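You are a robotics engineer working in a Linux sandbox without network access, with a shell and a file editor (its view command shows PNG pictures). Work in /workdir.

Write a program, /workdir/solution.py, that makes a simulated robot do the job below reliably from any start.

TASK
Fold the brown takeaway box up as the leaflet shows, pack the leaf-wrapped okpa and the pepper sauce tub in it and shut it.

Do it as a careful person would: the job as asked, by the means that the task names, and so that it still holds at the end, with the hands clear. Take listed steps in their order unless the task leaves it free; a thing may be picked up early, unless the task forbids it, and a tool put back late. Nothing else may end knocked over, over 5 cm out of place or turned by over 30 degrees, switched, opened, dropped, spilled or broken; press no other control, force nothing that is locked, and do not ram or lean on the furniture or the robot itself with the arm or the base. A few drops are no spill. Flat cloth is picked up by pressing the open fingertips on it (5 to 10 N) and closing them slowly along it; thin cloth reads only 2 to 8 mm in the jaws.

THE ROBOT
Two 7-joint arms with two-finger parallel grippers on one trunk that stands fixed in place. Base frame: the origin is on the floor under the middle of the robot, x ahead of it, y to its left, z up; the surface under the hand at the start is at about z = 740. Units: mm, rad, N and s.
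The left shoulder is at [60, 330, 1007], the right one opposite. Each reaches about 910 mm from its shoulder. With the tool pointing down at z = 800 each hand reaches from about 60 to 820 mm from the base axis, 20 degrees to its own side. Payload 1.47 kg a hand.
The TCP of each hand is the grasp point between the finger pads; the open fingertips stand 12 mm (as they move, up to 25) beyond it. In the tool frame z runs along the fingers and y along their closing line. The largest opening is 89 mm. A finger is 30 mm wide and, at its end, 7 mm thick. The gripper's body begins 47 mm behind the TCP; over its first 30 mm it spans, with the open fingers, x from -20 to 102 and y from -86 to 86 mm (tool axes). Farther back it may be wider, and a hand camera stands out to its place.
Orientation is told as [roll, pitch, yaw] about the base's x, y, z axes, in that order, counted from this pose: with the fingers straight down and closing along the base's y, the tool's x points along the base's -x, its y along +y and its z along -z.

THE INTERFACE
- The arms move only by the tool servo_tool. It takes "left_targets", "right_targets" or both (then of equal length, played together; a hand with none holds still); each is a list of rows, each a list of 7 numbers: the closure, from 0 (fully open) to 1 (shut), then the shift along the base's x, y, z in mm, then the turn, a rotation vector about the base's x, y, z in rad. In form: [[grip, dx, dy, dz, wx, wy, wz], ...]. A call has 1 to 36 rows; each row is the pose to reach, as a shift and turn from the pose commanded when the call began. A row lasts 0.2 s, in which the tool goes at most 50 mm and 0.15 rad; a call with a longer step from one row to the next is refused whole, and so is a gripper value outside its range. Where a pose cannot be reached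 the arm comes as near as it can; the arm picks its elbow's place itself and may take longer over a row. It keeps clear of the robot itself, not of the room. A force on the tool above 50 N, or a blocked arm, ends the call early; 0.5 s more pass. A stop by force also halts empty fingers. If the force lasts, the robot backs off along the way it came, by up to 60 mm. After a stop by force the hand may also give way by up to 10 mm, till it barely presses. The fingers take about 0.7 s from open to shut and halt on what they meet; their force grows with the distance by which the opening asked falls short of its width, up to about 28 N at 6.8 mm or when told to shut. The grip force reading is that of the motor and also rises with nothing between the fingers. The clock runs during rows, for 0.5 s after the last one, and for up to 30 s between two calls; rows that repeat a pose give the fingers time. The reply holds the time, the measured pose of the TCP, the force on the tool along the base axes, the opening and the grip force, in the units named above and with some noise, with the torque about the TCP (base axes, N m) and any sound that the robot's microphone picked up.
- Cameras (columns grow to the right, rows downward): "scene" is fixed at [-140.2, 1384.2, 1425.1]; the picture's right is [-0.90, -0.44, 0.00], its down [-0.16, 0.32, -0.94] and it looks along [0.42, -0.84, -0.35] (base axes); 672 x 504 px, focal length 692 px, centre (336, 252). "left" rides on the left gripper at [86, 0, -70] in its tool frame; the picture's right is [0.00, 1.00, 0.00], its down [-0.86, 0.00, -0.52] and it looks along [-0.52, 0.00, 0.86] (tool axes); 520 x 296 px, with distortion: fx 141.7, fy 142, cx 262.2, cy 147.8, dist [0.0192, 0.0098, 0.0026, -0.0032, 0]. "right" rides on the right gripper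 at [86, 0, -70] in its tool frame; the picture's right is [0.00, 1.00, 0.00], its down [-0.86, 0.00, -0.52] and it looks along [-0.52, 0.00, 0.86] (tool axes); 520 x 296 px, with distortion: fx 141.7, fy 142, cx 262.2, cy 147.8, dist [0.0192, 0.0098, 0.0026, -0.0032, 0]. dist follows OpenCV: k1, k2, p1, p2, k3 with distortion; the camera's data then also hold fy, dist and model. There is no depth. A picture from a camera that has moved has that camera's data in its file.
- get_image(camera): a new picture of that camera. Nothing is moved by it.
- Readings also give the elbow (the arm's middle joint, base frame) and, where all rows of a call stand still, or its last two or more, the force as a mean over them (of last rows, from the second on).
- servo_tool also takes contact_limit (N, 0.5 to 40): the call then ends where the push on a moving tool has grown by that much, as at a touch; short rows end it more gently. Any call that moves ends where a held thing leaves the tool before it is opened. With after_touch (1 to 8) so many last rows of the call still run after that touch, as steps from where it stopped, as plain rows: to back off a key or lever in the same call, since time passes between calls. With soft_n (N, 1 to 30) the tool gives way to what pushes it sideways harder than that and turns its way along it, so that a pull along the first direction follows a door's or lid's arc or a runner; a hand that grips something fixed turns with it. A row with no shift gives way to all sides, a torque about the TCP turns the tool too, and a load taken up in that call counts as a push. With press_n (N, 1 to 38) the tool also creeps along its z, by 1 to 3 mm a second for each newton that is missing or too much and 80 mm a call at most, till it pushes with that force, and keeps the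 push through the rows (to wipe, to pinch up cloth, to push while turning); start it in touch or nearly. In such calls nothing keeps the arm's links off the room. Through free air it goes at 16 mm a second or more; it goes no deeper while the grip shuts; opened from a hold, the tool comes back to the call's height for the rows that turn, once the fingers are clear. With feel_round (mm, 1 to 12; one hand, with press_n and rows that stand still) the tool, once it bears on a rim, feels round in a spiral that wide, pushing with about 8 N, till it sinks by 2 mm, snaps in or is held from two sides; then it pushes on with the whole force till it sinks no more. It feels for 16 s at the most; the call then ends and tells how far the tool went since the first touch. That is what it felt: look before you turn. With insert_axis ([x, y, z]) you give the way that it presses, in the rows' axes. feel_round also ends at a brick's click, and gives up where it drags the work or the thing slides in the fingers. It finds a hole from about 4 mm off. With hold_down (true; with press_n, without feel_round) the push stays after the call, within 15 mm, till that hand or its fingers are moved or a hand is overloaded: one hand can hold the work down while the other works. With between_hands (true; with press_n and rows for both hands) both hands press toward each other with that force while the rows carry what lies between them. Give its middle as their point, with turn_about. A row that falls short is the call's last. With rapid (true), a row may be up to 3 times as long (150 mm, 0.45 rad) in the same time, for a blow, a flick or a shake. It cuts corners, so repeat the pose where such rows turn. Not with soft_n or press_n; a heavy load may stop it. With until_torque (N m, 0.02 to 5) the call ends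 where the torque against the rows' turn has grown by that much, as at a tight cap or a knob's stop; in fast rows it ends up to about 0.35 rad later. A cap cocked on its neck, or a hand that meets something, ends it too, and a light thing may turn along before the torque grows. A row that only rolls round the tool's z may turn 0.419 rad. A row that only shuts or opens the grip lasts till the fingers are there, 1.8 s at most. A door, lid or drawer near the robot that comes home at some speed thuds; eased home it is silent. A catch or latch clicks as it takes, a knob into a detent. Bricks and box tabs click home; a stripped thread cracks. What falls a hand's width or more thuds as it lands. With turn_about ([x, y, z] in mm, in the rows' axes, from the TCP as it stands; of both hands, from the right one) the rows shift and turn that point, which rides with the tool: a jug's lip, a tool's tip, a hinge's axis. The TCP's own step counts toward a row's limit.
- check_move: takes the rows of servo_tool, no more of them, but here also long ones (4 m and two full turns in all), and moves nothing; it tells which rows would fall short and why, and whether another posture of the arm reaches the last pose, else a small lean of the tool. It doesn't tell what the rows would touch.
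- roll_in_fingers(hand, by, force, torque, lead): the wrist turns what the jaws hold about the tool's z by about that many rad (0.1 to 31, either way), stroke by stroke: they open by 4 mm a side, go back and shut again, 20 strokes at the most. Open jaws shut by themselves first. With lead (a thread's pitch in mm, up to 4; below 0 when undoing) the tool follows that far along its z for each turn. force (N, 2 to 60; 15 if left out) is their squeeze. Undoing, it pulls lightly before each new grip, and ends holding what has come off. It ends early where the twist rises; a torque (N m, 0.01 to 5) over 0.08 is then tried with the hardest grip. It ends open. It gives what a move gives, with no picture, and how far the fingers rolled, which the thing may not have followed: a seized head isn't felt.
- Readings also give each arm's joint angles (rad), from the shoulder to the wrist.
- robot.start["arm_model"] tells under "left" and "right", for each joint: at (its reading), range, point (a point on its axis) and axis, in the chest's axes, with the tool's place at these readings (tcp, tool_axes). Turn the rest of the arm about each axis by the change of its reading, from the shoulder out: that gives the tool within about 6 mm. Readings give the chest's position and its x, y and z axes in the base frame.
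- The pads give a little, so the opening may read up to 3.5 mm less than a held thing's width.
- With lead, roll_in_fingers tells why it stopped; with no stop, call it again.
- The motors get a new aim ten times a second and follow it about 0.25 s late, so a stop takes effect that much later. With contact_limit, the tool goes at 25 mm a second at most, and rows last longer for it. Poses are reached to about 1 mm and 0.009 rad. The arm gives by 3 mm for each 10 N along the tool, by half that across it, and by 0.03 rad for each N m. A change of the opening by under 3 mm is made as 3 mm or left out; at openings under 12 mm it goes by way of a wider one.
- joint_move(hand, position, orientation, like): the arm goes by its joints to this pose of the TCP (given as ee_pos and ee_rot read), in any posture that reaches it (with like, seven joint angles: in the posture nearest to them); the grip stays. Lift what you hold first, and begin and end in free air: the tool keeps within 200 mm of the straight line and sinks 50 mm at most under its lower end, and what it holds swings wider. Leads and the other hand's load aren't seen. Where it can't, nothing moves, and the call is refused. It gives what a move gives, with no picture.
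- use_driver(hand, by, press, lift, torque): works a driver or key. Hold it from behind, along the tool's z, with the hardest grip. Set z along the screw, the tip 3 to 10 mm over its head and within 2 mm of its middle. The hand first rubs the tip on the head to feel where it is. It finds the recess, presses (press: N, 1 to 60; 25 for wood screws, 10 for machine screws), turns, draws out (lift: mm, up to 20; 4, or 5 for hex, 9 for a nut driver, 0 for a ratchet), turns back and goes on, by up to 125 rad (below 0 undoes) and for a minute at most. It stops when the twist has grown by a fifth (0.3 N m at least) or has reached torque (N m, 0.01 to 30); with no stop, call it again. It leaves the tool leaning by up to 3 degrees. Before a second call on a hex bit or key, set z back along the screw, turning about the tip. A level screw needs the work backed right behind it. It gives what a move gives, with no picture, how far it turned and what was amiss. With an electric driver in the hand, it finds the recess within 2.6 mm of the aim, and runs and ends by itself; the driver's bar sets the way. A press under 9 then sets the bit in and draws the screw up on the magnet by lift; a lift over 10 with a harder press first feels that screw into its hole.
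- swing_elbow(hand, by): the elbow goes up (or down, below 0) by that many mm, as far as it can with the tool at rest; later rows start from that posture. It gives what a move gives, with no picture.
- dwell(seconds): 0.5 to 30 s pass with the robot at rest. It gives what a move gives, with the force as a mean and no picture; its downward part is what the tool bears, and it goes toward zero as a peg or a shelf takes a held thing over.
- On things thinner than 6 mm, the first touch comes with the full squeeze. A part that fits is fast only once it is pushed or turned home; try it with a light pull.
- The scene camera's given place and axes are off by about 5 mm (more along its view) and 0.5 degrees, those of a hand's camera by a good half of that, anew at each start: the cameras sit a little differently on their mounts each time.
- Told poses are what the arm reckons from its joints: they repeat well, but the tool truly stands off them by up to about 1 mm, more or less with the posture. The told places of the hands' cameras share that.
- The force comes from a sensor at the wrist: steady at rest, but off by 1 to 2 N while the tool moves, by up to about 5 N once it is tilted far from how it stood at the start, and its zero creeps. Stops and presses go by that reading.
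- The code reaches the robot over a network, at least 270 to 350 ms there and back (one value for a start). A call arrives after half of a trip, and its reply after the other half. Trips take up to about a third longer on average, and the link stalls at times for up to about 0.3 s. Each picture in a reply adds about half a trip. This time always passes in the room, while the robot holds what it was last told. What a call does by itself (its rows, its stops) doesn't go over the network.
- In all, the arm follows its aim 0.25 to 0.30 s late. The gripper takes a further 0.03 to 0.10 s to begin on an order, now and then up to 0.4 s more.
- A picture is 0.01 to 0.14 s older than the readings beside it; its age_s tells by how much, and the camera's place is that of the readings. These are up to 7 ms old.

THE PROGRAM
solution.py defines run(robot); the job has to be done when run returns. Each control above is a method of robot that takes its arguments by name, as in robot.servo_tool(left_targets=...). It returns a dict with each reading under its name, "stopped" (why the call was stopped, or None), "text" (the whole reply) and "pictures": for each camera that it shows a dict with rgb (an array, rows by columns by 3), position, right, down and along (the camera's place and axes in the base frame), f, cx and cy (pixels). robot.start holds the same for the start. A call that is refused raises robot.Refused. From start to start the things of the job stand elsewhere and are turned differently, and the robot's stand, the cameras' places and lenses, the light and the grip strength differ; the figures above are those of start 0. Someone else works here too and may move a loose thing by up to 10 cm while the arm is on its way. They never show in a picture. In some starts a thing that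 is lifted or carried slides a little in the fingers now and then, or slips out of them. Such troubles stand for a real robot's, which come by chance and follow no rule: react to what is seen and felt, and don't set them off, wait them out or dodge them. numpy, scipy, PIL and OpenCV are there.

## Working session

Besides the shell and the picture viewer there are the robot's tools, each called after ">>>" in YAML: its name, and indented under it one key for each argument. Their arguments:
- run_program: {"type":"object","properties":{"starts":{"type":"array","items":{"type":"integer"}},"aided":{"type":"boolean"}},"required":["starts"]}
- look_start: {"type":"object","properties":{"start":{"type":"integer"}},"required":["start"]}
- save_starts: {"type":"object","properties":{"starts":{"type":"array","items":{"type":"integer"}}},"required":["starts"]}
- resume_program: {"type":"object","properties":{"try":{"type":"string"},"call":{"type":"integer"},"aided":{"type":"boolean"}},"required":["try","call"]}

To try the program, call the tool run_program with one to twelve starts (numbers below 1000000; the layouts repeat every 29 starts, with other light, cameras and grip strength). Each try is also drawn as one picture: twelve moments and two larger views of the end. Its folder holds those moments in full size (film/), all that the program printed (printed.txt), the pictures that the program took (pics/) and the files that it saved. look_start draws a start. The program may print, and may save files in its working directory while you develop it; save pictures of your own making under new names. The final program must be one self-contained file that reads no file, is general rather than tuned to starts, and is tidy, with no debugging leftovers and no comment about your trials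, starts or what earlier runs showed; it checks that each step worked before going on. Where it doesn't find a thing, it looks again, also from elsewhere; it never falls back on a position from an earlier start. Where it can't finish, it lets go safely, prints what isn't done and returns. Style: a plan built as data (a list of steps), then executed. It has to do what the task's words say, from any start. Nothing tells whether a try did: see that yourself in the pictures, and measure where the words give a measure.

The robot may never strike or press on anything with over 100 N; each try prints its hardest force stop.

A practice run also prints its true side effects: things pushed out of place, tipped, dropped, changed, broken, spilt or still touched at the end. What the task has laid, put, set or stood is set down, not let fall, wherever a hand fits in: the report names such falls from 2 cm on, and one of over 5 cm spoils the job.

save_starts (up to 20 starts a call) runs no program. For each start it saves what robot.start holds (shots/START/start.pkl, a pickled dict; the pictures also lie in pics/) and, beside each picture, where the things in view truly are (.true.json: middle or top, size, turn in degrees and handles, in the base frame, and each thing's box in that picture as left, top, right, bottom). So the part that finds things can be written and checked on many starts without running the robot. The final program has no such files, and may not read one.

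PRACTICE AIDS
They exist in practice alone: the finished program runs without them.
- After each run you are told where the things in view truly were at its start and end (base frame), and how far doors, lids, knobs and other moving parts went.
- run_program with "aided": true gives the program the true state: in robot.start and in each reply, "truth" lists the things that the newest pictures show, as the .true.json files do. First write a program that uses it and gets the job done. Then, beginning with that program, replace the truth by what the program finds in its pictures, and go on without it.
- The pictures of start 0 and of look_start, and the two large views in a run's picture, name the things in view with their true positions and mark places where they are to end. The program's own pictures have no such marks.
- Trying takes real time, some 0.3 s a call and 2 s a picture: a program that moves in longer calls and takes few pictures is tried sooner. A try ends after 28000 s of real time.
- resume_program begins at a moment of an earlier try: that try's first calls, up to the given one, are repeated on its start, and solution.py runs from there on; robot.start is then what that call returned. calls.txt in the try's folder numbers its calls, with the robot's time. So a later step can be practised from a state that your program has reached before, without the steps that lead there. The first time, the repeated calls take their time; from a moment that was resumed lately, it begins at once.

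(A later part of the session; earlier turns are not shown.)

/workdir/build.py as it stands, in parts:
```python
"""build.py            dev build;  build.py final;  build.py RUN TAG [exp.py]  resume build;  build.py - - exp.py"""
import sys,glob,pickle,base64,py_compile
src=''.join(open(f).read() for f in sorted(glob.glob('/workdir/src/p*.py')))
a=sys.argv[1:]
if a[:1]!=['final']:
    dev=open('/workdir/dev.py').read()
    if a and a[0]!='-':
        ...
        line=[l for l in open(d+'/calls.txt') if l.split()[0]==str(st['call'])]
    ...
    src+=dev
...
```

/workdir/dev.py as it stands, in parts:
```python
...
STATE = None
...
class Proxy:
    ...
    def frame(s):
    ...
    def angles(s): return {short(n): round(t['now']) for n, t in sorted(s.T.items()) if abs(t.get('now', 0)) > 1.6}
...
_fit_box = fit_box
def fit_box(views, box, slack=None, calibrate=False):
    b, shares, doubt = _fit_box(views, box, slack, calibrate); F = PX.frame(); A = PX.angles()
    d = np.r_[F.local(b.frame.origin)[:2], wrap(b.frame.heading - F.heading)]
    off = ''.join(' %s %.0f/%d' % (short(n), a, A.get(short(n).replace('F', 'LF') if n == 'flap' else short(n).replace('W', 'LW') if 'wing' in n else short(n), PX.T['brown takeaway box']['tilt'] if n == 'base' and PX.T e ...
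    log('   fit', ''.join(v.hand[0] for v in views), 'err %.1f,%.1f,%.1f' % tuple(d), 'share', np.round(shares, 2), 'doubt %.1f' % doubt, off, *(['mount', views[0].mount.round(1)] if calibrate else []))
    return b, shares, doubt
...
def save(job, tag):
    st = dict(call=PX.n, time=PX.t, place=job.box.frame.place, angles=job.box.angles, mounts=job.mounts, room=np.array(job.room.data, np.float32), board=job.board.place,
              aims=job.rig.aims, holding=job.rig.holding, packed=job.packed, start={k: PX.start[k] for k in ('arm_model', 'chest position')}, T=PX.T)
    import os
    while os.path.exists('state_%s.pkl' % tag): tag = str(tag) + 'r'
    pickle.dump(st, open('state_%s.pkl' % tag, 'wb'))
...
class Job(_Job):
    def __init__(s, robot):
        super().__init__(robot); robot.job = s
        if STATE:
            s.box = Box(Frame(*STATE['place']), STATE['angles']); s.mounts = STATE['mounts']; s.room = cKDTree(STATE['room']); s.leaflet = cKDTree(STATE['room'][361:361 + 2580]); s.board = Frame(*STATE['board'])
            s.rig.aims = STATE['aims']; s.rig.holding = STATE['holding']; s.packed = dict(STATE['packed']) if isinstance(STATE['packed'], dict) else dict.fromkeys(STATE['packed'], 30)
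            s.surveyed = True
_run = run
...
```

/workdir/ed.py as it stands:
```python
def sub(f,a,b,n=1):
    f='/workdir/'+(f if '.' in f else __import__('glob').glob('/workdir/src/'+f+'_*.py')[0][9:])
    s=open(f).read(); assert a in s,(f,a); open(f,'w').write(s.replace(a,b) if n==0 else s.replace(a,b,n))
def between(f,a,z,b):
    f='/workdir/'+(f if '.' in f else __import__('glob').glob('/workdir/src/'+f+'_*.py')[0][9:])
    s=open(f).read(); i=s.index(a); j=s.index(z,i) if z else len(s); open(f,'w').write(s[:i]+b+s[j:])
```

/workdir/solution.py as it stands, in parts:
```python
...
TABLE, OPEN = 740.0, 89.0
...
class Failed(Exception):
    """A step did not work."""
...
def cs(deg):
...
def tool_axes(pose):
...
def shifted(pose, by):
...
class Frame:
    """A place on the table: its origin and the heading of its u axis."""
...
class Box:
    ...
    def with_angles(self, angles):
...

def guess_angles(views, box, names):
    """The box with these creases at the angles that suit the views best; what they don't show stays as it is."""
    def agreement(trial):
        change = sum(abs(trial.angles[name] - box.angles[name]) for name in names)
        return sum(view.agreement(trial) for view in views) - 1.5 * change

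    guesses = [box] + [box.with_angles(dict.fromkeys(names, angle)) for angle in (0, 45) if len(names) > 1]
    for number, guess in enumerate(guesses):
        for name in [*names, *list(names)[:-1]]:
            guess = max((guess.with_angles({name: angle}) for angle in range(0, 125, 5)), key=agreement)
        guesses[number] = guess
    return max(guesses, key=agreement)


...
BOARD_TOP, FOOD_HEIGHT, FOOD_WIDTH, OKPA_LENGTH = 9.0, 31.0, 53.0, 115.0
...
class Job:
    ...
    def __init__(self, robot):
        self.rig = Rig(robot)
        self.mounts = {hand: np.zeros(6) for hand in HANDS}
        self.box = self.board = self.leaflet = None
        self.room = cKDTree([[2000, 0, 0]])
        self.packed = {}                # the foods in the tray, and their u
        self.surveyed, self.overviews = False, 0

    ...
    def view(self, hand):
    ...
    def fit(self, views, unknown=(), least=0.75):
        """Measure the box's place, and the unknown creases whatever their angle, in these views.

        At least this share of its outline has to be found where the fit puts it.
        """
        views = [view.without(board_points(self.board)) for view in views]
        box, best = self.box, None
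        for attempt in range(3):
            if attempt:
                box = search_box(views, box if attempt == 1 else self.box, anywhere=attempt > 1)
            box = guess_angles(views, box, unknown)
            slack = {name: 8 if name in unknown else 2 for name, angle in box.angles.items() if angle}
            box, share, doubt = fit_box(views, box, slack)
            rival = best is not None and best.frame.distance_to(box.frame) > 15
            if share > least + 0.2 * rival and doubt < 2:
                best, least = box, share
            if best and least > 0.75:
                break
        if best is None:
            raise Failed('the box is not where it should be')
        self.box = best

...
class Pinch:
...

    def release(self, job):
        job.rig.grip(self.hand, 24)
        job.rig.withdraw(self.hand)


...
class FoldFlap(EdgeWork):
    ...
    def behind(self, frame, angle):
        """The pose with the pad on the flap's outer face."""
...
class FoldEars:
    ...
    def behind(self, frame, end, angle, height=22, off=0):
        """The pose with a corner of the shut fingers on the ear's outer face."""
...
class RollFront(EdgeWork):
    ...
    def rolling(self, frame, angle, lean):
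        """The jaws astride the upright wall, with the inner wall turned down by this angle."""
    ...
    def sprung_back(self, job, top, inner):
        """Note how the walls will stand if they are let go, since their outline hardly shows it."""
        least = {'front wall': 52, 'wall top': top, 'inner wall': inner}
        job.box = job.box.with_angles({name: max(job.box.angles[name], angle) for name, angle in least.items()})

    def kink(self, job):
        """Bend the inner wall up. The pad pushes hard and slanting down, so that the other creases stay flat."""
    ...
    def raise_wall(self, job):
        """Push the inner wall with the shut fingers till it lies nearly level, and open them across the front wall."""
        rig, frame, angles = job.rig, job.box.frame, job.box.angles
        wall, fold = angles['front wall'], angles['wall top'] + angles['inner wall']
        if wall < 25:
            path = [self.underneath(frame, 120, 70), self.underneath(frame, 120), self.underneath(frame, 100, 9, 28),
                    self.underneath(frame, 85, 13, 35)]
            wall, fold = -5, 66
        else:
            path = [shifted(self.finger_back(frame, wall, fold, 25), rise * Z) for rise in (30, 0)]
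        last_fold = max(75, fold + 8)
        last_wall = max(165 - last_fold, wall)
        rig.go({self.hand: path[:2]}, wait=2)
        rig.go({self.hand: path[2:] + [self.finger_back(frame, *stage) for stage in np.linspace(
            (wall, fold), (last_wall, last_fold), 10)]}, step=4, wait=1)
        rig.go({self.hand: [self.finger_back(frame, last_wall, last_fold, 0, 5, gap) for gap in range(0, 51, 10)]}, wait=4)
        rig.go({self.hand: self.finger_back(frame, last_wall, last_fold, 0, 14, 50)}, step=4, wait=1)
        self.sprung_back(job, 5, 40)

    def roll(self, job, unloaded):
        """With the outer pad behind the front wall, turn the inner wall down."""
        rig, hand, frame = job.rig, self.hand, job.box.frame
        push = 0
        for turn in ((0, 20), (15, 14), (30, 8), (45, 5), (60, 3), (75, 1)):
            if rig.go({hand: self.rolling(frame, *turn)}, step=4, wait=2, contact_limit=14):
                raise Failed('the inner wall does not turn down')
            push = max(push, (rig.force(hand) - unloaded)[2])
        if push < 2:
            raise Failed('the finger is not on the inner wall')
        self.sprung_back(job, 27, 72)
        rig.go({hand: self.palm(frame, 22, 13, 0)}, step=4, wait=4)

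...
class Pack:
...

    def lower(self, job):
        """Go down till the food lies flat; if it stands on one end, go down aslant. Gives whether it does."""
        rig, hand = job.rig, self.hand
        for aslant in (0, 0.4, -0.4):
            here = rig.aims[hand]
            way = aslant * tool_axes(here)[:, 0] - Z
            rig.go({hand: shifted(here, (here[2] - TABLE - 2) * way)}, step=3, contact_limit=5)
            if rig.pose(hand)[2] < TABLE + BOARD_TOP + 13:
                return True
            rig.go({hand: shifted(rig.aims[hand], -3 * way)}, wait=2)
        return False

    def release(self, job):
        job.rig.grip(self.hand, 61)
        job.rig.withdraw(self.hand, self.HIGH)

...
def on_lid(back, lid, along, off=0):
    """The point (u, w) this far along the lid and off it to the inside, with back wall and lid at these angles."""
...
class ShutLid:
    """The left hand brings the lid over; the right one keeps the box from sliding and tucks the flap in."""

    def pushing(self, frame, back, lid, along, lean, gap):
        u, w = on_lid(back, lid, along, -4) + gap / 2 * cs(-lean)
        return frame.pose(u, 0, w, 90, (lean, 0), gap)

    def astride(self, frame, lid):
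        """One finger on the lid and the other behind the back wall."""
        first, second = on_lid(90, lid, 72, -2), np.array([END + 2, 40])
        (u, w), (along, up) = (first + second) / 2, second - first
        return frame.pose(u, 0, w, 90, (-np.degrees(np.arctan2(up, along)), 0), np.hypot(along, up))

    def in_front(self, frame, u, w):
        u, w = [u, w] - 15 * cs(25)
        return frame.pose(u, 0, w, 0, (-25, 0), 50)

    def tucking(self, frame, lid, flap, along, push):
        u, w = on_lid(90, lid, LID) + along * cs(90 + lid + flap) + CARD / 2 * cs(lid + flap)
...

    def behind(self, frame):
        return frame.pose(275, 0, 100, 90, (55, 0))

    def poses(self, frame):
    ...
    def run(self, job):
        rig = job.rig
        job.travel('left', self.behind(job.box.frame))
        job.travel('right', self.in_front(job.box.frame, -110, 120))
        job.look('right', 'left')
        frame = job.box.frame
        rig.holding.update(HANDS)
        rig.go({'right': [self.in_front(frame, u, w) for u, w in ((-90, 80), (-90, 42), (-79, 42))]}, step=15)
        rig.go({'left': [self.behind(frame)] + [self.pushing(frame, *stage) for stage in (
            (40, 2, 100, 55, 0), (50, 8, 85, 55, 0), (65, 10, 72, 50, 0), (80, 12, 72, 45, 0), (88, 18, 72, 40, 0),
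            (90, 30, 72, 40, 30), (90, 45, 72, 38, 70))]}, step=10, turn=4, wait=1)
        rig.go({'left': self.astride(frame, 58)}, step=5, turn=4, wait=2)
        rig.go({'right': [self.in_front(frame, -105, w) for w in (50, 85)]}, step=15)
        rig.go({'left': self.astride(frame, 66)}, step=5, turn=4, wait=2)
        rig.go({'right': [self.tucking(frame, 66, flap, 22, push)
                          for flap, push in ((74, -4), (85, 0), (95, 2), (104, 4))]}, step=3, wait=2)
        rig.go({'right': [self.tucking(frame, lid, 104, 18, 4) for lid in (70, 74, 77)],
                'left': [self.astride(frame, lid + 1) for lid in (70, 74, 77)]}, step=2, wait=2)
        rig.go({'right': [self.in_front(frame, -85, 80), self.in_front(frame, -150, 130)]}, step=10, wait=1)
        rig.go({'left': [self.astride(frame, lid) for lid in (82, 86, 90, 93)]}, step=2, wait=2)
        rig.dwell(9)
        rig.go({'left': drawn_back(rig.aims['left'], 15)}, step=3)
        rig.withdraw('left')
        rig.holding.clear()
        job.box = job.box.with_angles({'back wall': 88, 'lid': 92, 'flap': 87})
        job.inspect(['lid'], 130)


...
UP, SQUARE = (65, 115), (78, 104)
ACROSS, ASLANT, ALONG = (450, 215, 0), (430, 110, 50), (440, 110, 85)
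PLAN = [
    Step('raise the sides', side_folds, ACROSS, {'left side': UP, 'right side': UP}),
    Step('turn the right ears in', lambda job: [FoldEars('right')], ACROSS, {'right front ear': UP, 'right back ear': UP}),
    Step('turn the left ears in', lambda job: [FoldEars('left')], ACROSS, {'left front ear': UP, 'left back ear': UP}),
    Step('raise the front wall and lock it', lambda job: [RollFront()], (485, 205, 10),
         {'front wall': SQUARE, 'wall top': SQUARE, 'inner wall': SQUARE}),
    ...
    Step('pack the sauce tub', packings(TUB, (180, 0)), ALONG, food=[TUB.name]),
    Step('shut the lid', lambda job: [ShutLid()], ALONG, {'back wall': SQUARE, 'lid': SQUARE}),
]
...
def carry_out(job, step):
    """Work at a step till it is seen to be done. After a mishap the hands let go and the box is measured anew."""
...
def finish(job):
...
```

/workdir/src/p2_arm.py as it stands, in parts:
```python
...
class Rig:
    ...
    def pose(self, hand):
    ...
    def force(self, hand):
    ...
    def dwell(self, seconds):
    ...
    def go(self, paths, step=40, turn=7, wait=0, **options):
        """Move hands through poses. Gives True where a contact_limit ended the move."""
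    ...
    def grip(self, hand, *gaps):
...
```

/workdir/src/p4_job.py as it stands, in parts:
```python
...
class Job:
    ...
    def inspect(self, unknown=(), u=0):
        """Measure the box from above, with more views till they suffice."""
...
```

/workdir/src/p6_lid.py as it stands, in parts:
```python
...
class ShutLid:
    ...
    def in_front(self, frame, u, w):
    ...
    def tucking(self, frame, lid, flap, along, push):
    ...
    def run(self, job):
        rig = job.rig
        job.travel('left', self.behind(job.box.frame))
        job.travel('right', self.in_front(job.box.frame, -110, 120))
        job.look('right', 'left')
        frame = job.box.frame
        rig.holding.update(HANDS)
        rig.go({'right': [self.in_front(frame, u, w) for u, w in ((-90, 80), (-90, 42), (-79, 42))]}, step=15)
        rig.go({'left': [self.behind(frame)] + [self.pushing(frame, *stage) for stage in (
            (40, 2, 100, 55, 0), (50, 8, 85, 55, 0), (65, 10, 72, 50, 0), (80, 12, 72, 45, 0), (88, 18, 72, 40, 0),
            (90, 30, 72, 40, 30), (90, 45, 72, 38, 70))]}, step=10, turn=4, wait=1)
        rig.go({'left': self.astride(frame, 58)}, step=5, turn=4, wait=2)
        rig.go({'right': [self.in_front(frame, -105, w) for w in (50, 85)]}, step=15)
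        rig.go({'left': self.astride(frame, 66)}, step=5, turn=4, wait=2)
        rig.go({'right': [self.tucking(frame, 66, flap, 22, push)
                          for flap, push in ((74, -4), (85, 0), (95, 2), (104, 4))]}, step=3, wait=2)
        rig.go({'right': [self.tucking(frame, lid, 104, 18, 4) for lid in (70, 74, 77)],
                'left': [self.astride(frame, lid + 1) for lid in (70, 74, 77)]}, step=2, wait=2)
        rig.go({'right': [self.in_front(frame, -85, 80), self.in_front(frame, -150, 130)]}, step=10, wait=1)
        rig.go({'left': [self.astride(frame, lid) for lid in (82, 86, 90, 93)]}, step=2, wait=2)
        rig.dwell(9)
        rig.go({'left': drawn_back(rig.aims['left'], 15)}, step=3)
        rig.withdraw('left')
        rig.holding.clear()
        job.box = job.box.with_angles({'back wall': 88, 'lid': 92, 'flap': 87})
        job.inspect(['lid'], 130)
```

View /tmp/o.png

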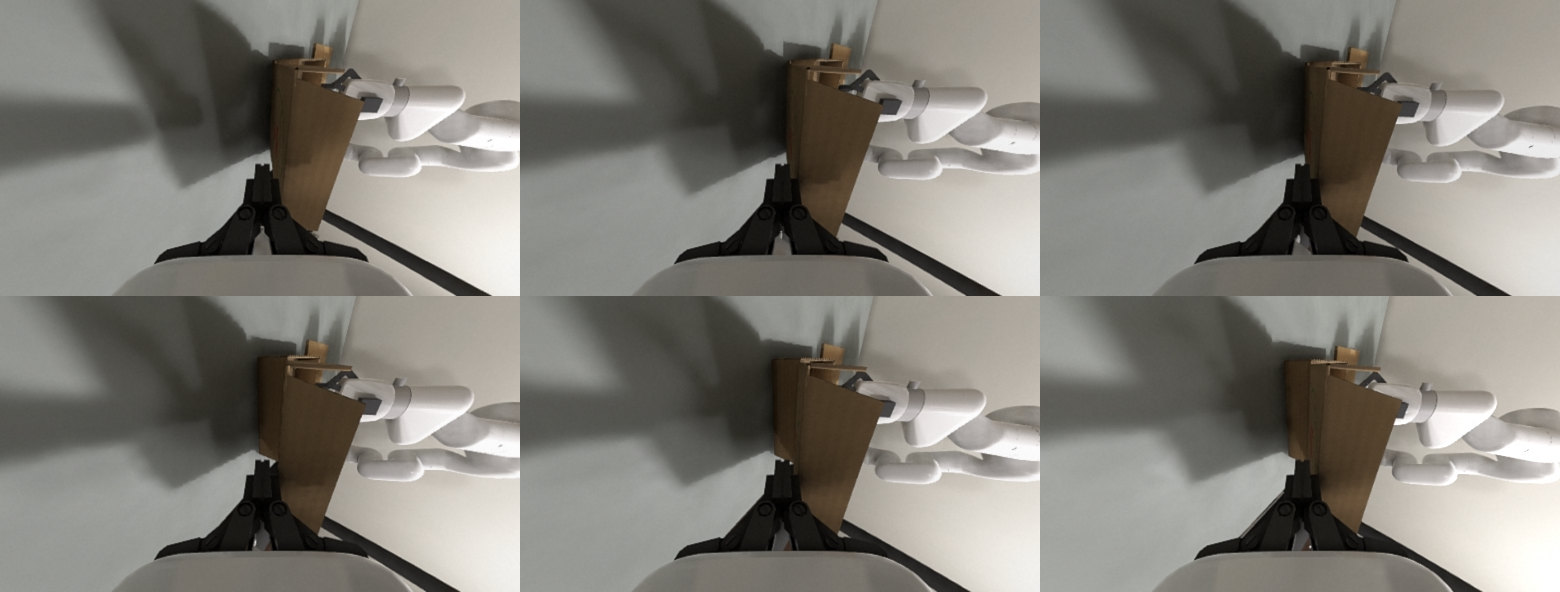

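```bash
cd /workdir && python3 - <<'EOF'
from ed import *
sub('p6','''tucks the flap in."""

''','''tucks the flap in."""

    # back wall, lid, where along the lid the fingertip pushes, the hand's lean and its opening
    SWING = ((52, 6, 118, 55, 0), (63, 9, 108, 52, 0), (72, 10, 92, 48, 0), (80, 12, 76, 45, 0), (88, 18, 72, 40, 0),
             (90, 30, 72, 40, 30), (90, 45, 72, 38, 70))

    def __init__(self, back, lid):
        self.back, self.lid = back, lid

''')
sub('p6','''    def pushing(self, frame, back, lid, along, lean, gap):
        u, w = on_lid(back, lid, along, -4) + gap / 2 * cs(-lean)
''','''    def pushing(self, frame, back, lid, along, lean, gap, off=4):
        u, w = on_lid(back, lid, along, -off) + gap / 2 * cs(-lean)
''')
sub('p6','''    def behind(self, frame):
        return frame.pose(275, 0, 100, 90, (55, 0))
''','''    def behind(self, frame, along=175):
        return self.pushing(frame, self.back, self.lid, along, 55, 0, 42)
''')
between('p6',"        rig.go({'left': [self.behind(frame)] + [self.pushing","        rig.go({'left': self.astride(frame, 58)}",
"""        swing = [stage for stage in self.SWING if stage[0] + stage[1] > min(self.back + self.lid, 110)]
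        rig.go({'left': [self.behind(frame), self.behind(frame, 120)] + [self.pushing(frame, *stage) for stage in swing]},
               step=10, turn=4, wait=1)
""")
sub('p7',"lambda job: [ShutLid()], ALONG, {'back wall': SQUARE, 'lid': SQUARE}),","lambda job: [ShutLid(job.box.angles['back wall'], job.box.angles['lid'])], ALONG,\n         {'back wall': SQUARE, 'lid': SQUARE}),")
between('p6','    def lower(self, job):','    def release(self, job):\n        job.rig.grip(self.hand, 61)','''    def lower(self, job):
        """Go down till the food lies flat; if it stands on one end, tip it over that end. Gives whether it lies."""
        rig, hand = job.rig, self.hand
        top = rig.aims[hand]
        for sway in np.outer([0, 40, -40], tool_axes(top)[:, 0]):
            height = top[2] - TABLE - 2
            arc = [shifted(top, (sin - 0.5) * sway + (cos - 1) * height * Z) for cos, sin in cs(np.arange(0, 91, 15)).T]
            rig.go({hand: arc}, step=3, contact_limit=5)
            if rig.pose(hand)[2] < TABLE + BOARD_TOP + 13:
                return True
            top = shifted(top, (rig.aims[hand][2] + 4 - top[2]) * Z)
            rig.go({hand: [shifted(rig.aims[hand], 4 * Z), top]}, step=10, wait=2)
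        return False

''')
# front wall
sub('p5','''            if rig.go({hand: self.rolling(frame, *turn)}, step=4, wait=2, contact_limit=14):
                raise Failed('the inner wall does not turn down')
            push = max(push, (rig.force(hand) - unloaded)[2])
''','''            blocked = rig.go({hand: self.rolling(frame, *turn)}, step=4, wait=2, contact_limit=20)
            lengthwise, _, upward = (rig.force(hand) - unloaded) @ frame.axes
            if blocked or abs(lengthwise) > 10:
                raise Failed('the inner wall does not turn down')
            push = max(push, upward)
''')
sub('p5','''        """Note how the walls will stand if they are let go, since their outline hardly shows it."""
        least = {'front wall': 52, 'wall top': top, 'inner wall': inner}
        job.box = job.box.with_angles({name: max(job.box.angles[name], angle) for name, angle in least.items()})
''','''        """Note how the walls will stand if they are let go, since their outline hardly shows it."""
        least = {'front wall': 52, 'wall top': top, 'inner wall': inner}
        job.box = job.box.with_angles({name: max(job.box.angles[name], angle) for name, angle in least.items()})
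        job.creased['front wall'] = 50
''')
sub('p5',"self.sprung_back(job, 5, 40)","self.sprung_back(job, 0, 45)")
sub('p4',"""        self.packed = {} ""","""        self.creased = {}               # angles below which creases no longer spring back
        self.packed = {} """)
sub('p4',"box = guess_angles(views, box, unknown)","box = guess_angles(views, box, {name: self.creased.get(name, 0) for name in unknown})")
between('p3_','def guess_angles','def fit_box','''def guess_angles(views, box, least):
    """The box with these creases at the angles, from the least on, that suit the views best.

    What the views don't show stays as it is.
    """
    def agreement(trial):
        change = sum(abs(trial.angles[name] - box.angles[name]) for name in least)
        return sum(view.agreement(trial) for view in views) - 1.5 * change

    def improved(guess, names):
        for name in names + names[:-1]:
            guess = max((guess.with_angles({name: angle}) for angle in range(least[name], 125, 5)), key=agreement)
        return guess

    names = list(least)
    starts = [(box, names)]
    if len(names) > 1:
        starts += [(box, names[::-1])] + [(box.with_angles(dict.fromkeys(names, angle)), names) for angle in (0, 45)]
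    return max((improved(*start) for start in starts), key=agreement)


''')
EOF
python3 - <<'EOF'
import re
s=open('/workdir/dev.py').read()
s=s.replace("packed=job.packed, start","packed=job.packed, creased=job.creased, start").replace("            s.surveyed = True","            s.surveyed = True; s.creased = dict(STATE.get('creased', {}))")
open('/workdir/dev.py','w').write(s)
EOF
cat > e.py <<'EOF'
def experiment(job):
    print(carry_out(job, PLAN[11])); finish(job)
EOF
grep -n -A22 '    def rows' src/p2_arm.py; python3 build.py 072_start159 11 e.py; python3 -c "
import solution as S
for b,l in ((30,0),(36,0),(45,50)):
    w=S.ShutLid(b,l); F=S.Frame(0,0,0); print([ (p[:3]-[0,0,740]).round().tolist() for p in (w.behind(F), w.behind(F,120))], S.on_lid(b,l,S.LID).round())"
```

```text
145:    def rows(self, paths, step, turn):
146-        """The paths of one or both hands, cut into the same number of short rows."""
147-        rows = {hand: [self.aims[hand]] for hand in paths}
148-        for k in range(max(map(len, paths.values()))):
149-            changes = {hand: path[min(k, len(path) - 1)] - rows[hand][-1] for hand, path in paths.items()}
150-            for change in changes.values():
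151-                change[3] = wrap(change[3])
152-            count = max(max(1, np.linalg.norm(c[:3]) / step, np.linalg.norm(c[3:6]) / turn) for c in changes.values())
153-            for hand, change in changes.items():
154-                rows[hand] += list(np.linspace(rows[hand][-1], rows[hand][-1] + change, int(np.ceil(count)) + 1)[1:])
155-        return {hand: path[1:] for hand, path in rows.items()}
156-
157-    def go(self, paths, step=40, turn=7, wait=0, **options):
158-        """Move hands through poses. Gives True where a contact_limit ended the move."""
159-        rows = self.rows({hand: np.atleast_2d(path) for hand, path in paths.items()}, step, turn)
160-        rows = {hand: path + path[-1:] * wait for hand, path in rows.items()}
161-        while any(rows.values()):
162-            targets = {}
163-            for hand, path in rows.items():
164-                tcp, axes = tcp_of(self.aims[hand]), tool_axes(self.aims[hand])
165-                targets[f'{hand}_targets'] = [
166-                    np.r_[np.clip(1 - pose[6] / OPEN, 0, 1), tcp_of(pose) - tcp,
167-                          Rotation.from_matrix(tool_axes(pose) @ axes.T).as_rotvec()].tolist() for pose in path[:36]]
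resume try 072_start159 call 430 t=1030.9 ['430 1031.3 s get_image\n']
[[292.0, 0.0, 78.0], [245.0, 0.0, 50.0]] [244.  98.]
[[283.0, 0.0, 100.0], [239.0, 0.0, 67.0]] [233. 115.]
[[139.0, 0.0, 215.0], [143.0, 0.0, 160.0]] [ 99. 180.]Traceback (most recent call last):
  File "<stdin>", line 67, in <module>
  File "/workdir/ed.py", line 5, in between
    f='/workdir/'+(f if '.' in f else __import__('glob').glob('/workdir/src/'+f+'_*.py')[0][9:])
                                      ~~~~~~~~~~~~~~~~~~~~~~~~~~~~~~~~~~~~~~~~~~~~~~~~~~^^^
IndexError: list index out of range
```

```bash
cd /workdir && python3 - <<'EOF'
from ed import *
between('p3','def guess_angles','def fit_box','''def guess_angles(views, box, least):
    """The box with these creases at the angles, from the least on, that suit the views best.

    What the views don't show stays as it is.
    """
    def agreement(trial):
        change = sum(abs(trial.angles[name] - box.angles[name]) for name in least)
        return sum(view.agreement(trial) for view in views) - 1.5 * change

    def improved(guess, names):
        for name in names + names[:-1]:
            guess = max((guess.with_angles({name: angle}) for angle in range(least[name], 125, 5)), key=agreement)
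        return guess

    names = list(least)
    starts = [(box, names)]
    if len(names) > 1:
        starts += [(box, names[::-1])] + [(box.with_angles(dict.fromkeys(names, angle)), names) for angle in (0, 45)]
    return max((improved(*start) for start in starts), key=agreement)


''')
EOF
python3 build.py 072_start159 11 e.py
```

```text
resume try 072_start159 call 430 t=1030.9 ['430 1031.3 s get_image\n']
```

>>> resume_program:
  try: "072_start159"
  call: 430
  aided: true

```text
start 159: the program ran to its end; ended at 1138 s after 38 calls; force stops 0; side effects: none; picture: runs/074_start159/film.png
truly, at the start (base frame, mm): brown takeaway box middle [521.0, 270.0, 741.0], turned -96.0 degrees; leaf-wrapped okpa middle [467.0, -46.0, 765.0], turned -3.0 degrees; brown takeaway box inside top [523.0, 270.0, 743.0], turned -96.0 degrees; pepper sauce tub middle [458.0, -133.0, 764.0], turned -6.0 degrees; brown takeaway box left front ear middle [431.0, 396.0, 741.0], turned to -0.0 degrees (shut 90.0, open 0.0); brown takeaway box front wall middle [420.0, 280.0, 741.0], turned to -0.0 degrees (shut 90.0, open 0.0); brown takeaway box wall top middle [392.0, 283.0, 741.0], turned to -0.0 degrees (shut 90.0, open 0.0); brown takeaway box inner wall middle [364.0, 286.0, 741.0], turned to -0.0 degrees (shut 90.0, open 0.0); brown takeaway box left side middle [533.0, 386.0, 741.0], turned to 0.0 degrees (shut 90.0, open 0.0); brown takeaway box right front ear middle [408.0, 164.0, 741.0], turned to -0.0 degrees (shut 90.0, open 0.0); brown takeaway box left back ear middle [634.0, 376.0, 741.0], turned to 0.0 degrees (shut 90.0, open 0.0); brown takeaway box back wall middle [623.0, 260.0, 741.0], turned to -0.0 degrees (shut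 90.0, open 0.0); brown takeaway box right side middle [510.0, 154.0, 741.0], turned to 0.0 degrees (shut 90.0, open 0.0); serving board middle [463.0, -88.0, 744.0], turned -6.0 degrees; brown takeaway box right back ear middle [610.0, 144.0, 741.0], turned to 0.0 degrees (shut 90.0, open 0.0); brown takeaway box left lid wing middle [732.0, 355.0, 741.0], turned to 0.0 degrees (shut 90.0, open 0.0)
truly, at the end (base frame, mm): brown takeaway box middle [440.0, 129.0, 741.0], turned -5.0 degrees; serving board middle [463.0, -88.0, 744.0], turned -6.0 degrees; brown takeaway box wall top middle [434.0, 55.0, 792.0], turned to 81.2 degrees (shut 90.0, open 0.0); brown takeaway box front wall middle [433.0, 52.0, 767.0], turned to 89.5 degrees (shut 90.0, open 0.0); brown takeaway box inner wall middle [434.0, 59.0, 768.0], turned to 97.9 degrees (shut 90.0, open 0.0); brown takeaway box lid flap middle [434.0, 64.0, 771.0], turned to 87.2 degrees (shut 90.0, open 0.0); brown takeaway box back wall middle [447.0, 206.0, 767.0], turned to 87.5 degrees (shut 90.0, open 0.0); brown takeaway box lid middle [441.0, 136.0, 791.0], turned to 92.5 degrees (shut 90.0, open 0.0); brown takeaway box right side middle [531.0, 121.0, 767.0], turned to 89.4 degrees (shut 90.0, open 0.0); brown takeaway box left lid wing middle [356.0, 140.0, 773.0], turned to 97.4 degrees (shut 90.0, open 0.0); brown takeaway box left side middle [349.0, 137.0, 767.0], turned to 89.4 degrees (shut 90.0, open 0.0); box leaflet middle [832.0, -107.0, 873.0], turned -80.0 degrees
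truly, parts that move: brown takeaway box left front ear turns from 90 (shut) to 0 (open) degrees: -0 at the start, -0 to 89.9 on the way, 89.9 at the end; brown takeaway box front wall turns from 90 (shut) to 0 (open) degrees: -0 at the start, -0 to 89.8 on the way, 89.5 at the end; brown takeaway box wall top turns from 90 (shut) to 0 (open) degrees: -0 at the start, -0 to 81.3 on the way, 81.2 at the end; brown takeaway box inner wall turns from 90 (shut) to 0 (open) degrees: -0 at the start, -0 to 97.9 on the way, 97.9 at the end; brown takeaway box left side turns from 90 (shut) to 0 (open) degrees: 0 at the start, 0 to 89.4 on the way, 89.4 at the end; brown takeaway box right front ear turns from 90 (shut) to 0 (open) degrees: -0 at the start, -0 to 89.6 on the way, 89.6 at the end; brown takeaway box left back ear turns from 90 (shut) to 0 (open) degrees: 0 at the start, 0 to 90.3 on the way, 89.4 at the end; brown takeaway box back wall turns from 90 (shut) to 0 (open) degrees: -0 at the start, -0 to 90.5 on the way, 87.5 at the end
True
t=1138 {'BW': 88, 'FW': 90, 'IW': 98, 'LBE': 89, 'LFE': 90, 'LLW': 97, 'LS': 89, 'L': 92, 'LF': 87, 'RBE': 89, 'RFE': 90, 'RLW': 94, 'RS': 89, 'WT': 81}
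```

```bash
cd /workdir && tail -26 runs/074_start159/log.txt | cut -c1-130
```

```text
443 J l:286,-0,93.7 g24 F3,-0,2 j[-1.4  0.7  0.9  2.   0.3  1.3 -0.7]
444 s l:287,-0,94.0 g0 F3,-0,2
445 J r:-122,-0,112.1 g0 j[-0.6  0.2  1.2  2.4  0.4  0.4  2. ]
446 s r:-122,0,113.8 g50
   fit rl err 0.4,-0.8,-0.1 share 0.97 doubt 0.5 
449 s r:-92,-1,35.7 g50
450 s l:57,-1,84.5 g70 F4,-1,3 BW=90 L=42 LBE=90 RBE=90
451 s l:57,-1,84.6 g70 F4,-0,3
452 s l:48,-1,66.1 g81 F3,-2,3 L=56
453 s r:-118,-1,79.2 g50
454 s l:47,-1,62.3 g81 F2,-1,3 L=64
455 s r:-68,-1,81.9 g50 F-2,-0,-0 LF=111
456 s l:44,-1,55.5 g78 F3,-0,4 r:-73,-1,59.0 g50 F-3,0,-0 BW=86 L=80 LF=107
457 s r:-163,-1,124.1 g50 LF=94
458 s l:42,-1,46.1 g76 F0,-0,2 BW=89 L=92 LF=88
459 D l:42,-1,46.0 g75 r:-163,-1,124.1 g50
460 s l:44,-1,60.2 g75
461 s l:50,-1,131.3 g75
462 J l:115,-1,165.1 g75 j[-1.6  0.5  2.   2.3 -0.6  1.1  2.1]
463 s l:116,-0,170.2 g89
   fit l err -1.3,-2.7,0.0 share 0.96 doubt 0.5  L 88/92
465 J l:343,-10,292.1 g89 j[-2.   0.5  1.9  1.9 -0.5  1.4  0.1]
466 s l:344,-10,280.1 g0
467 J r:-297,-36,292.0 g50 j[ 0.4 -0.2  0.   2.   0.   1.3 -1.2]
468 s r:-297,-36,290.0 g0
== end call 468 t=1138 {'BW': 88, 'FW': 90, 'IW': 98, 'LBE': 89, 'LFE': 90, 'LLW': 97, 'LS': 89, 'L': 92, 'LF': 87, 'RBE': 89, 'RF
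```

```bash
cd /workdir && cat > e.py <<'EOF'
def experiment(job):
    real=ShutLid.tucking; n=[0]; real_run=ShutLid.run
    def run(self, job):
        n[0]+=1
        if n[0]==1: self.tucking=lambda frame,*a: self.in_front(frame,-150,130)
        real_run(self, job)
    ShutLid.run=run
    print(carry_out(job, PLAN[11])); finish(job)
EOF
python3 build.py 072_start159 11 e.py
```

```text
resume try 072_start159 call 430 t=1030.9 ['430 1031.3 s get_image\n']
```

>>> resume_program:
  try: "072_start159"
  call: 430
  aided: true

```text
start 159: the program ran to its end; ended at 1469 s after 159 calls; force stops 0; side effects: none; picture: runs/075_start159/film.png
truly, at the start (base frame, mm): brown takeaway box middle [521.0, 270.0, 741.0], turned -96.0 degrees; leaf-wrapped okpa middle [467.0, -46.0, 765.0], turned -3.0 degrees; brown takeaway box inside top [523.0, 270.0, 743.0], turned -96.0 degrees; pepper sauce tub middle [458.0, -133.0, 764.0], turned -6.0 degrees; brown takeaway box left front ear middle [431.0, 396.0, 741.0], turned to -0.0 degrees (shut 90.0, open 0.0); brown takeaway box front wall middle [420.0, 280.0, 741.0], turned to -0.0 degrees (shut 90.0, open 0.0); brown takeaway box wall top middle [392.0, 283.0, 741.0], turned to -0.0 degrees (shut 90.0, open 0.0); brown takeaway box inner wall middle [364.0, 286.0, 741.0], turned to -0.0 degrees (shut 90.0, open 0.0); brown takeaway box left side middle [533.0, 386.0, 741.0], turned to 0.0 degrees (shut 90.0, open 0.0); brown takeaway box right front ear middle [408.0, 164.0, 741.0], turned to -0.0 degrees (shut 90.0, open 0.0); brown takeaway box left back ear middle [634.0, 376.0, 741.0], turned to 0.0 degrees (shut 90.0, open 0.0); brown takeaway box back wall middle [623.0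, 260.0, 741.0], turned to -0.0 degrees (shut 90.0, open 0.0); brown takeaway box right side middle [510.0, 154.0, 741.0], turned to 0.0 degrees (shut 90.0, open 0.0); serving board middle [463.0, -88.0, 744.0], turned -6.0 degrees; brown takeaway box right back ear middle [610.0, 144.0, 741.0], turned to 0.0 degrees (shut 90.0, open 0.0); brown takeaway box left lid wing middle [732.0, 355.0, 741.0], turned to 0.0 degrees (shut 90.0, open 0.0)
truly, at the end (base frame, mm): brown takeaway box inside top [450.0, 112.0, 743.0], turned 3.0 degrees; serving board middle [463.0, -88.0, 744.0], turned -6.0 degrees; brown takeaway box wall top middle [454.0, 37.0, 792.0], turned to 78.9 degrees (shut 90.0, open 0.0); brown takeaway box front wall middle [454.0, 33.0, 767.0], turned to 89.5 degrees (shut 90.0, open 0.0); brown takeaway box inner wall middle [454.0, 41.0, 768.0], turned to 100.1 degrees (shut 90.0, open 0.0); brown takeaway box lid flap middle [454.0, 45.0, 767.0], turned to 86.0 degrees (shut 90.0, open 0.0); brown takeaway box lid middle [449.0, 117.0, 790.0], turned to 93.8 degrees (shut 90.0, open 0.0); brown takeaway box back wall middle [445.0, 188.0, 767.0], turned to 87.6 degrees (shut 90.0, open 0.0); brown takeaway box left lid wing middle [365.0, 110.0, 771.0], turned to 96.6 degrees (shut 90.0, open 0.0); brown takeaway box left side middle [358.0, 105.0, 767.0], turned to 89.5 degrees (shut 90.0, open 0.0); brown takeaway box right side middle [541.0, 115.0, 767.0], turned to 89.5 degrees (shut 90.0, open 0.0); box leaflet middle [832.0, -107.0, 873.0], turned -80.0 degrees
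truly, parts that move: brown takeaway box left front ear turns from 90 (shut) to 0 (open) degrees: -0 at the start, -0 to 89.9 on the way, 89.9 at the end; brown takeaway box front wall turns from 90 (shut) to 0 (open) degrees: -0 at the start, -0 to 90.5 on the way, 89.5 at the end; brown takeaway box wall top turns from 90 (shut) to 0 (open) degrees: -0 at the start, -0 to 81.3 on the way, 78.9 at the end; brown takeaway box inner wall turns from 90 (shut) to 0 (open) degrees: -0 at the start, -0 to 100.1 on the way, 100.1 at the end; brown takeaway box left side turns from 90 (shut) to 0 (open) degrees: 0 at the start, 0 to 89.5 on the way, 89.5 at the end; brown takeaway box right front ear turns from 90 (shut) to 0 (open) degrees: -0 at the start, -0 to 90.3 on the way, 89.6 at the end; brown takeaway box left back ear turns from 90 (shut) to 0 (open) degrees: 0 at the start, 0 to 112.6 on the way, 89.7 at the end; brown takeaway box back wall turns from 90 (shut) to 0 (open) degrees: -0 at the start, -0 to 90.5 on the way, 87.6 at the end
While trying to shut the lid: the box is not where it should be
While trying to shut the lid: the box is not where it should be
True
t=1469 {'BW': 88, 'FW': 90, 'IW': 100, 'LBE': 90, 'LFE': 90, 'LLW': 97, 'LS': 90, 'L': 94, 'LF': 86, 'RBE': 89, 'RFE': 90, 'RLW': 93, 'RS': 90, 'WT': 79}
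```

```bash
cd /workdir && sed -n '19,75p' runs/075_start159/log.txt | cut -c1-130
```

```text
446 s r:-122,-1,113.5 g50
   fit rl err 1.0,-0.4,-0.2 share 0.97 doubt 0.5 
449 s r:-92,-0,35.3 g50
450 s l:57,-1,83.9 g71 F3,-0,4 BW=90 L=42 LBE=90 RBE=90
451 s l:58,-1,83.9 g71 F3,-0,3
452 s l:49,-1,65.6 g81 F3,-0,3 L=56
453 s r:-118,-1,78.6 g50
454 s l:47,-1,61.4 g78 F3,-1,3 L=64
455 s r:-161,-0,123.7 g50
456 s l:45,-1,54.2 g78 F2,-0,2 r:-161,-0,123.7 g50 L=76 OK=31,0,18,y-90,t1
457 s r:-162,-0,123.9 g50
458 s l:41,-2,50.0 g77 F-3,3,13 L=87 LF=30
459 D l:40,-1,49.1 g76 F-2,1,11 r:-163,-2,123.9 g50 LF=18 box=441,129,84,t0
460 s l:45,1,59.3 g74 L=81 LF=39
461 s l:50,1,129.9 g74 BW=77 L=57
462 J l:116,2,164.8 g74 BW=52 L=53 LBE=86 LLW=96 RLW=92 j[-1.6  0.5  2.   2.3 -0.6  1.1  2.1]
463 s l:115,2,170.0 g89
   fit l err 12.9,-0.5,0.8 share 0.54 doubt 0.9 
   fit l err 12.4,-1.3,0.7 share 1.0 doubt 0.5  L 42/53
== step 11 shut the lid call 464 t=1127 {'BW': 52, 'FW': 90, 'IW': 98, 'LBE': 86, 'LFE': 90, 'LLW': 96, 'LS': 89, 'L': 53, 'LF': 4
   chose [444. 141.  85.] ShutLid{} room 15 0.0s
465 J l:114,1,260.0 g89 j[-1.7  0.6  2.1  2.2 -0.5  1.3  2.1]
466 J l:101,-0,233.0 g89 F3,-0,2 j[-1.8  0.5  1.7  2.3  0.5  1.1 -0.4]
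467 s l:92,-0,227.2 g0 F3,0,2
468 J r:-111,-3,114.0 g50 j[-0.5  0.2  1.2  2.3  0.3  0.4  2. ]
   fit rl err 0.5,-0.3,0.7 share 0.89 doubt 0.4 
471 s r:-92,1,35.2 g50
472 s l:63,-1,87.2 g72 F6,-2,8 BW=62 L=62 LBE=95 RBE=95 box=442,126,85,t0 OK=31,0,18,y-90,t1 TUB=-30,0,17,y-92,t0
473 s l:51,0,66.9 g82 F3,-1,4 BW=83 L=64 LBE=89 RBE=89
474 s r:-117,1,78.6 g50 OK=32,-1,18,y-90,t1
475 s l:48,-1,62.6 g80 F3,-0,4 BW=86 L=70
476 s r:-72,1,77.3 g50 F-6,-1,-6 BW=83 L=66 LF=88 TUB=-30,0,20,y-91,t1
477 s l:47,-1,59.5 g82 F4,-2,9 r:-73,1,58.9 g50 F-2,0,-1 BW=87 LF=98 box=443,128,84,t0 TUB=-30,0,18,y-91,t0
478 s r:-162,-1,123.3 g50 BW=89 L=78 LF=42
479 s l:42,1,51.1 g77 F0,4,14 L=87 LF=23
480 D l:42,0,51.1 g77 F-0,2,14 r:-162,0,123.4 g50 LF=20 OK=31,0,19,y-90,t1
481 s l:45,3,55.8 g74 L=84 LF=39 j[-0.7  0.1  1.   2.5  0.   0.6  0.2] stopped in row 4 (left hand): the held thing left the tool;
482 s l:45,3,59.1 g74 L=82
483 s l:51,2,129.6 g74 BW=76 L=58
484 J l:116,3,164.6 g74 BW=52 L=54 LBE=86 j[-1.6  0.5  1.9  2.3 -0.6  1.1  2.1]
485 s l:116,3,169.9 g89
   fit l err 12.6,-0.8,0.3 share 0.51 doubt 0.8 
   fit l err 12.4,-1.8,0.3 share 0.75 doubt 0.5  L 34/54
== step 11 shut the lid call 486 t=1185 {'BW': 52, 'FW': 90, 'IW': 99, 'LBE': 86, 'LFE': 90, 'LLW': 95, 'LS': 89, 'L': 54, 'LF': 4
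   chose [446. 140.  84.] ShutLid{} room 15 0.0s
487 J l:116,3,260.3 g89 j[-1.7  0.6  2.1  2.2 -0.5  1.3  2.1]
488 J l:108,-1,235.0 g89 F3,-0,2 j[-1.8  0.5  1.7  2.3  0.5  1.2 -0.4]
489 s l:98,-2,229.3 g0 F3,-0,2
490 J r:-111,-3,113.9 g50 j[-0.4  0.2  1.1  2.3  0.4  0.4  2. ]
   fit rl err 1.2,-0.9,0.4 share 0.82 doubt 0.4 
493 s r:-93,-1,34.9 g50
494 s l:62,-1,87.3 g73 F6,-1,8 BW=64 L=60 LBE=95 RBE=94 box=444,126,84,t0 OK=31,0,19,y-90,t1 TUB=-30,0,18,y-91,t0
495 s l:52,0,68.0 g84 F5,-0,6 BW=80 LBE=89 RBE=99 RLW=90
496 s r:-116,0,78.2 g50 BW=84 L=65 RBE=89
497 s l:48,1,62.9 g80 F3,0,4 BW=86 L=70
498 s r:-73,0,77.8 g50 F-7,-1,-6 BW=84 L=66 LF=84 box=444,126,84,t2 OK=32,0,20,y-90,t2 TUB=-29,0,22,y-91,t2
499 s l:47,-1,59.0 g82 F5,-1,9 r:-73,1,58.6 g50 F-2,-1,-1 BW=88 LF=98 box=445,127,84,t0 TUB=-30,0,18,y-91,t0
```

```bash
cd /workdir && for d in runs/068_* runs/071_* runs/072_*; do sed -n '/== step 11/,$p' $d/log.txt | grep -m1 -B1 ' D l:' | head -1 | cut -d' ' -f3- | cut -c1-45; done | tr '\n' ';'; grep -h '   fit l .* L [0-9]' runs/068_*/log.txt runs/07[12]_*/log.txt | grep -v '/-2' | awk '{print $4,$6,$10}' | tr '\n' ';'
```

```text
l:43,-0,45.7 g75 F-1,2,3 ELBOW-380 BW=90 L=91;l:43,0,45.9 g76 F-0,0,2 ELBOW-381 BW=90 L=92 ;l:44,1,45.6 g75 F0,0,2 ELBOW-378 BW=90 L=91 L;l:43,-1,45.2 g75 F-1,-0,2 ELBOW-384 BW=89 L=9;l:42,-0,46.4 g75 ELBOW-378 L=92 LF=88;l:43,0,45.7 g74 F0,0,2 ELBOW-380 BW=90 L=91 L;l:43,-1,45.8 g76 F-1,-0,2 ELBOW-378 BW=90 L=9;l:43,-0,46.2 g74 BW=90 L=91 LF=89;l:44,-2,46.8 g75 F-1,-1,2 BW=89 L=92 LF=88;l:43,-0,45.9 g76 F-1,-1,2 ELBOW-382 BW=89 L=9;l:42,0,45.8 g76 F-1,1,2 BW=89 L=93 LF=87 LS=9;l:44,-0,45.7 g76 BW=90 L=91 LF=89;l:43,0,45.8 g76 F-1,-2,2 ELBOW-381 BW=89 L=93;l:46,1,45.9 g76 F-1,1,2 ELBOW-377 BW=90 L=92 ;l:42,0,45.6 g74 F-0,0,3 L=93 LF=87;l:43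,-1,45.8 g74 F-1,-0,3 L=93 LF=87 RS=90;l:43,-1,45.7 g75 F-1,-0,3 ELBOW-380 L=92 LF=8;l:42,-0,47.0 g75 F0,1,3 ELBOW-378 BW=90 L=90 ;l:42,-1,44.9 g74 F-1,0,2 BW=90 L=92 LF=88;l:43,2,45.7 g75 F-0,1,2 BW=90 L=91 LF=89;l:43,1,45.7 g76 BW=90 L=91 LF=90;l:43,-0,46.2 g75 BW=90 L=92 LF=88;l:42,-0,44.9 g74 F-1,0,3 BW=90 L=92 LF=88;l:42,-0,45.2 g75 F-1,1,3 BW=90 L=92 LF=88;l:42,-1,45.9 g76 F0,1,2 BW=90 L=92 LF=89;l:44,1,45.5 g76 F0,-0,2 BW=90 L=92 LF=88;l:43,-1,45.1 g74;l:42,-1,46.0 g75 F-1,0,2 ELBOW-379 BW=90 L=91;l:44,-1,45.8 g74 F-2,-1,2 ELBOW-382 BW=90 L=9;l:44,-1,45.8 g76 F-1,0,2 BW=90 L=92 LF=88;l:43,0,46.1 g76 ELBOW-376 BW=89 L=92 LF=88;l:47,-2,45.5 g74 BW=90 L=92 LF=89;l:42,0,45.6 g75 F-1,0,2 ELBOW-377 L=93 LF=87;-0.9,0.1,-0.4 0.99 90/92;-1.2,-1.8,-0.3 0.99 88/92;-0.7,0.3,-0.2 0.99 89/92;-1.6,-0.5,-0.3 0.98 88/93;-2.0,-1.7,0.4 0.98 88/92;-2.4,-2.0,-0.1 0.96 89/91;-0.1,-0.8,-0.1 0.98 87/92;-2.1,-0.7,-0.7 0.97 90/92;-1.0,-1.4,-1.0 0.99 89/92;-1.9,-0.7,-0.0 0.99 88/92;-2.0,-1.4,-0.2 0.98 88/94;-3.2,-0.4,0.3 0.99 88/92;-0.7,0.8,0.0 0.98 88/94;-0.4,1.8,-0.7 0.98 88/92;-0.9,-1.4,0.3 0.95 89/94;-0.7,0.1,-0.3 0.96 89/94;0.3,0.6,0.1 0.98 88/92;0.5,-1.0,-0.0 0.99 88/91;-0.1,-1.4,-0.6 0.99 89/92;0.3,-2.2,0.4 0.91 88/92;-1.2,1.1,-0.1 0.97 89/91;-0.7,0.3,0.6 0.82 88/92;-2.1,-1.1,-1.0 0.92 88/93;-1.5,-1.5,0.1 0.94 88/92;-2.1,-2.0,-0.9 0.97 88/92;-1.5,1.4,0.4 0.95 88/92;-0.5,-0.1,-0.1 0.99 89/91;0.3,0.3,-0.4 0.99 88/92;-1.8,-1.2,-0.7 0.93 88/92;-1.4,-1.1,-0.2 0.98 87/93;3.5,-1.7,0.1 0.97 81/92;-1.2,-0.8,0.1 0.93 91/93;
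```

```bash
cd /workdir && python3 - <<'EOF'
from ed import *
sub('p6',"""        rig.go({'right': [self.in_front(frame, -105, w) for w in (50, 85)]}, step=15)
""","""        rig.go({'right': [self.in_front(frame, -108, w) for w in (50, 118)]}, step=15)
""")
sub('p6',"""        rig.go({'right': [self.tucking(frame, 66, flap, 22, push)
                          for flap, push in ((74, -4), (85, 0), (95, 2), (104, 4))]}, step=3, wait=2)
""","""        rig.go({'right': [self.tucking(frame, 66, flap, 22, push) for flap, push in (
            (25, -4), (50, -4), (74, -3), (85, 0), (95, 2), (104, 4))]}, step=3, wait=2)
""")
sub('p6',"""        rig.go({'left': [self.astride(frame, lid) for lid in (82, 86, 90, 93)]}, step=2, wait=2)
        rig.dwell(9)
""","""        if not rig.go({'left': [self.astride(frame, lid) for lid in (82, 86, 90, 93)]}, step=2, wait=2, contact_limit=6):
            rig.dwell(9)
""")
sub('p6',"job.inspect(['lid'], 130)","job.inspect(['back wall', 'lid'], 130)")
EOF
python3 build.py 072_start159 11 e.py
```

```text
resume try 072_start159 call 430 t=1030.9 ['430 1031.3 s get_image\n']
```

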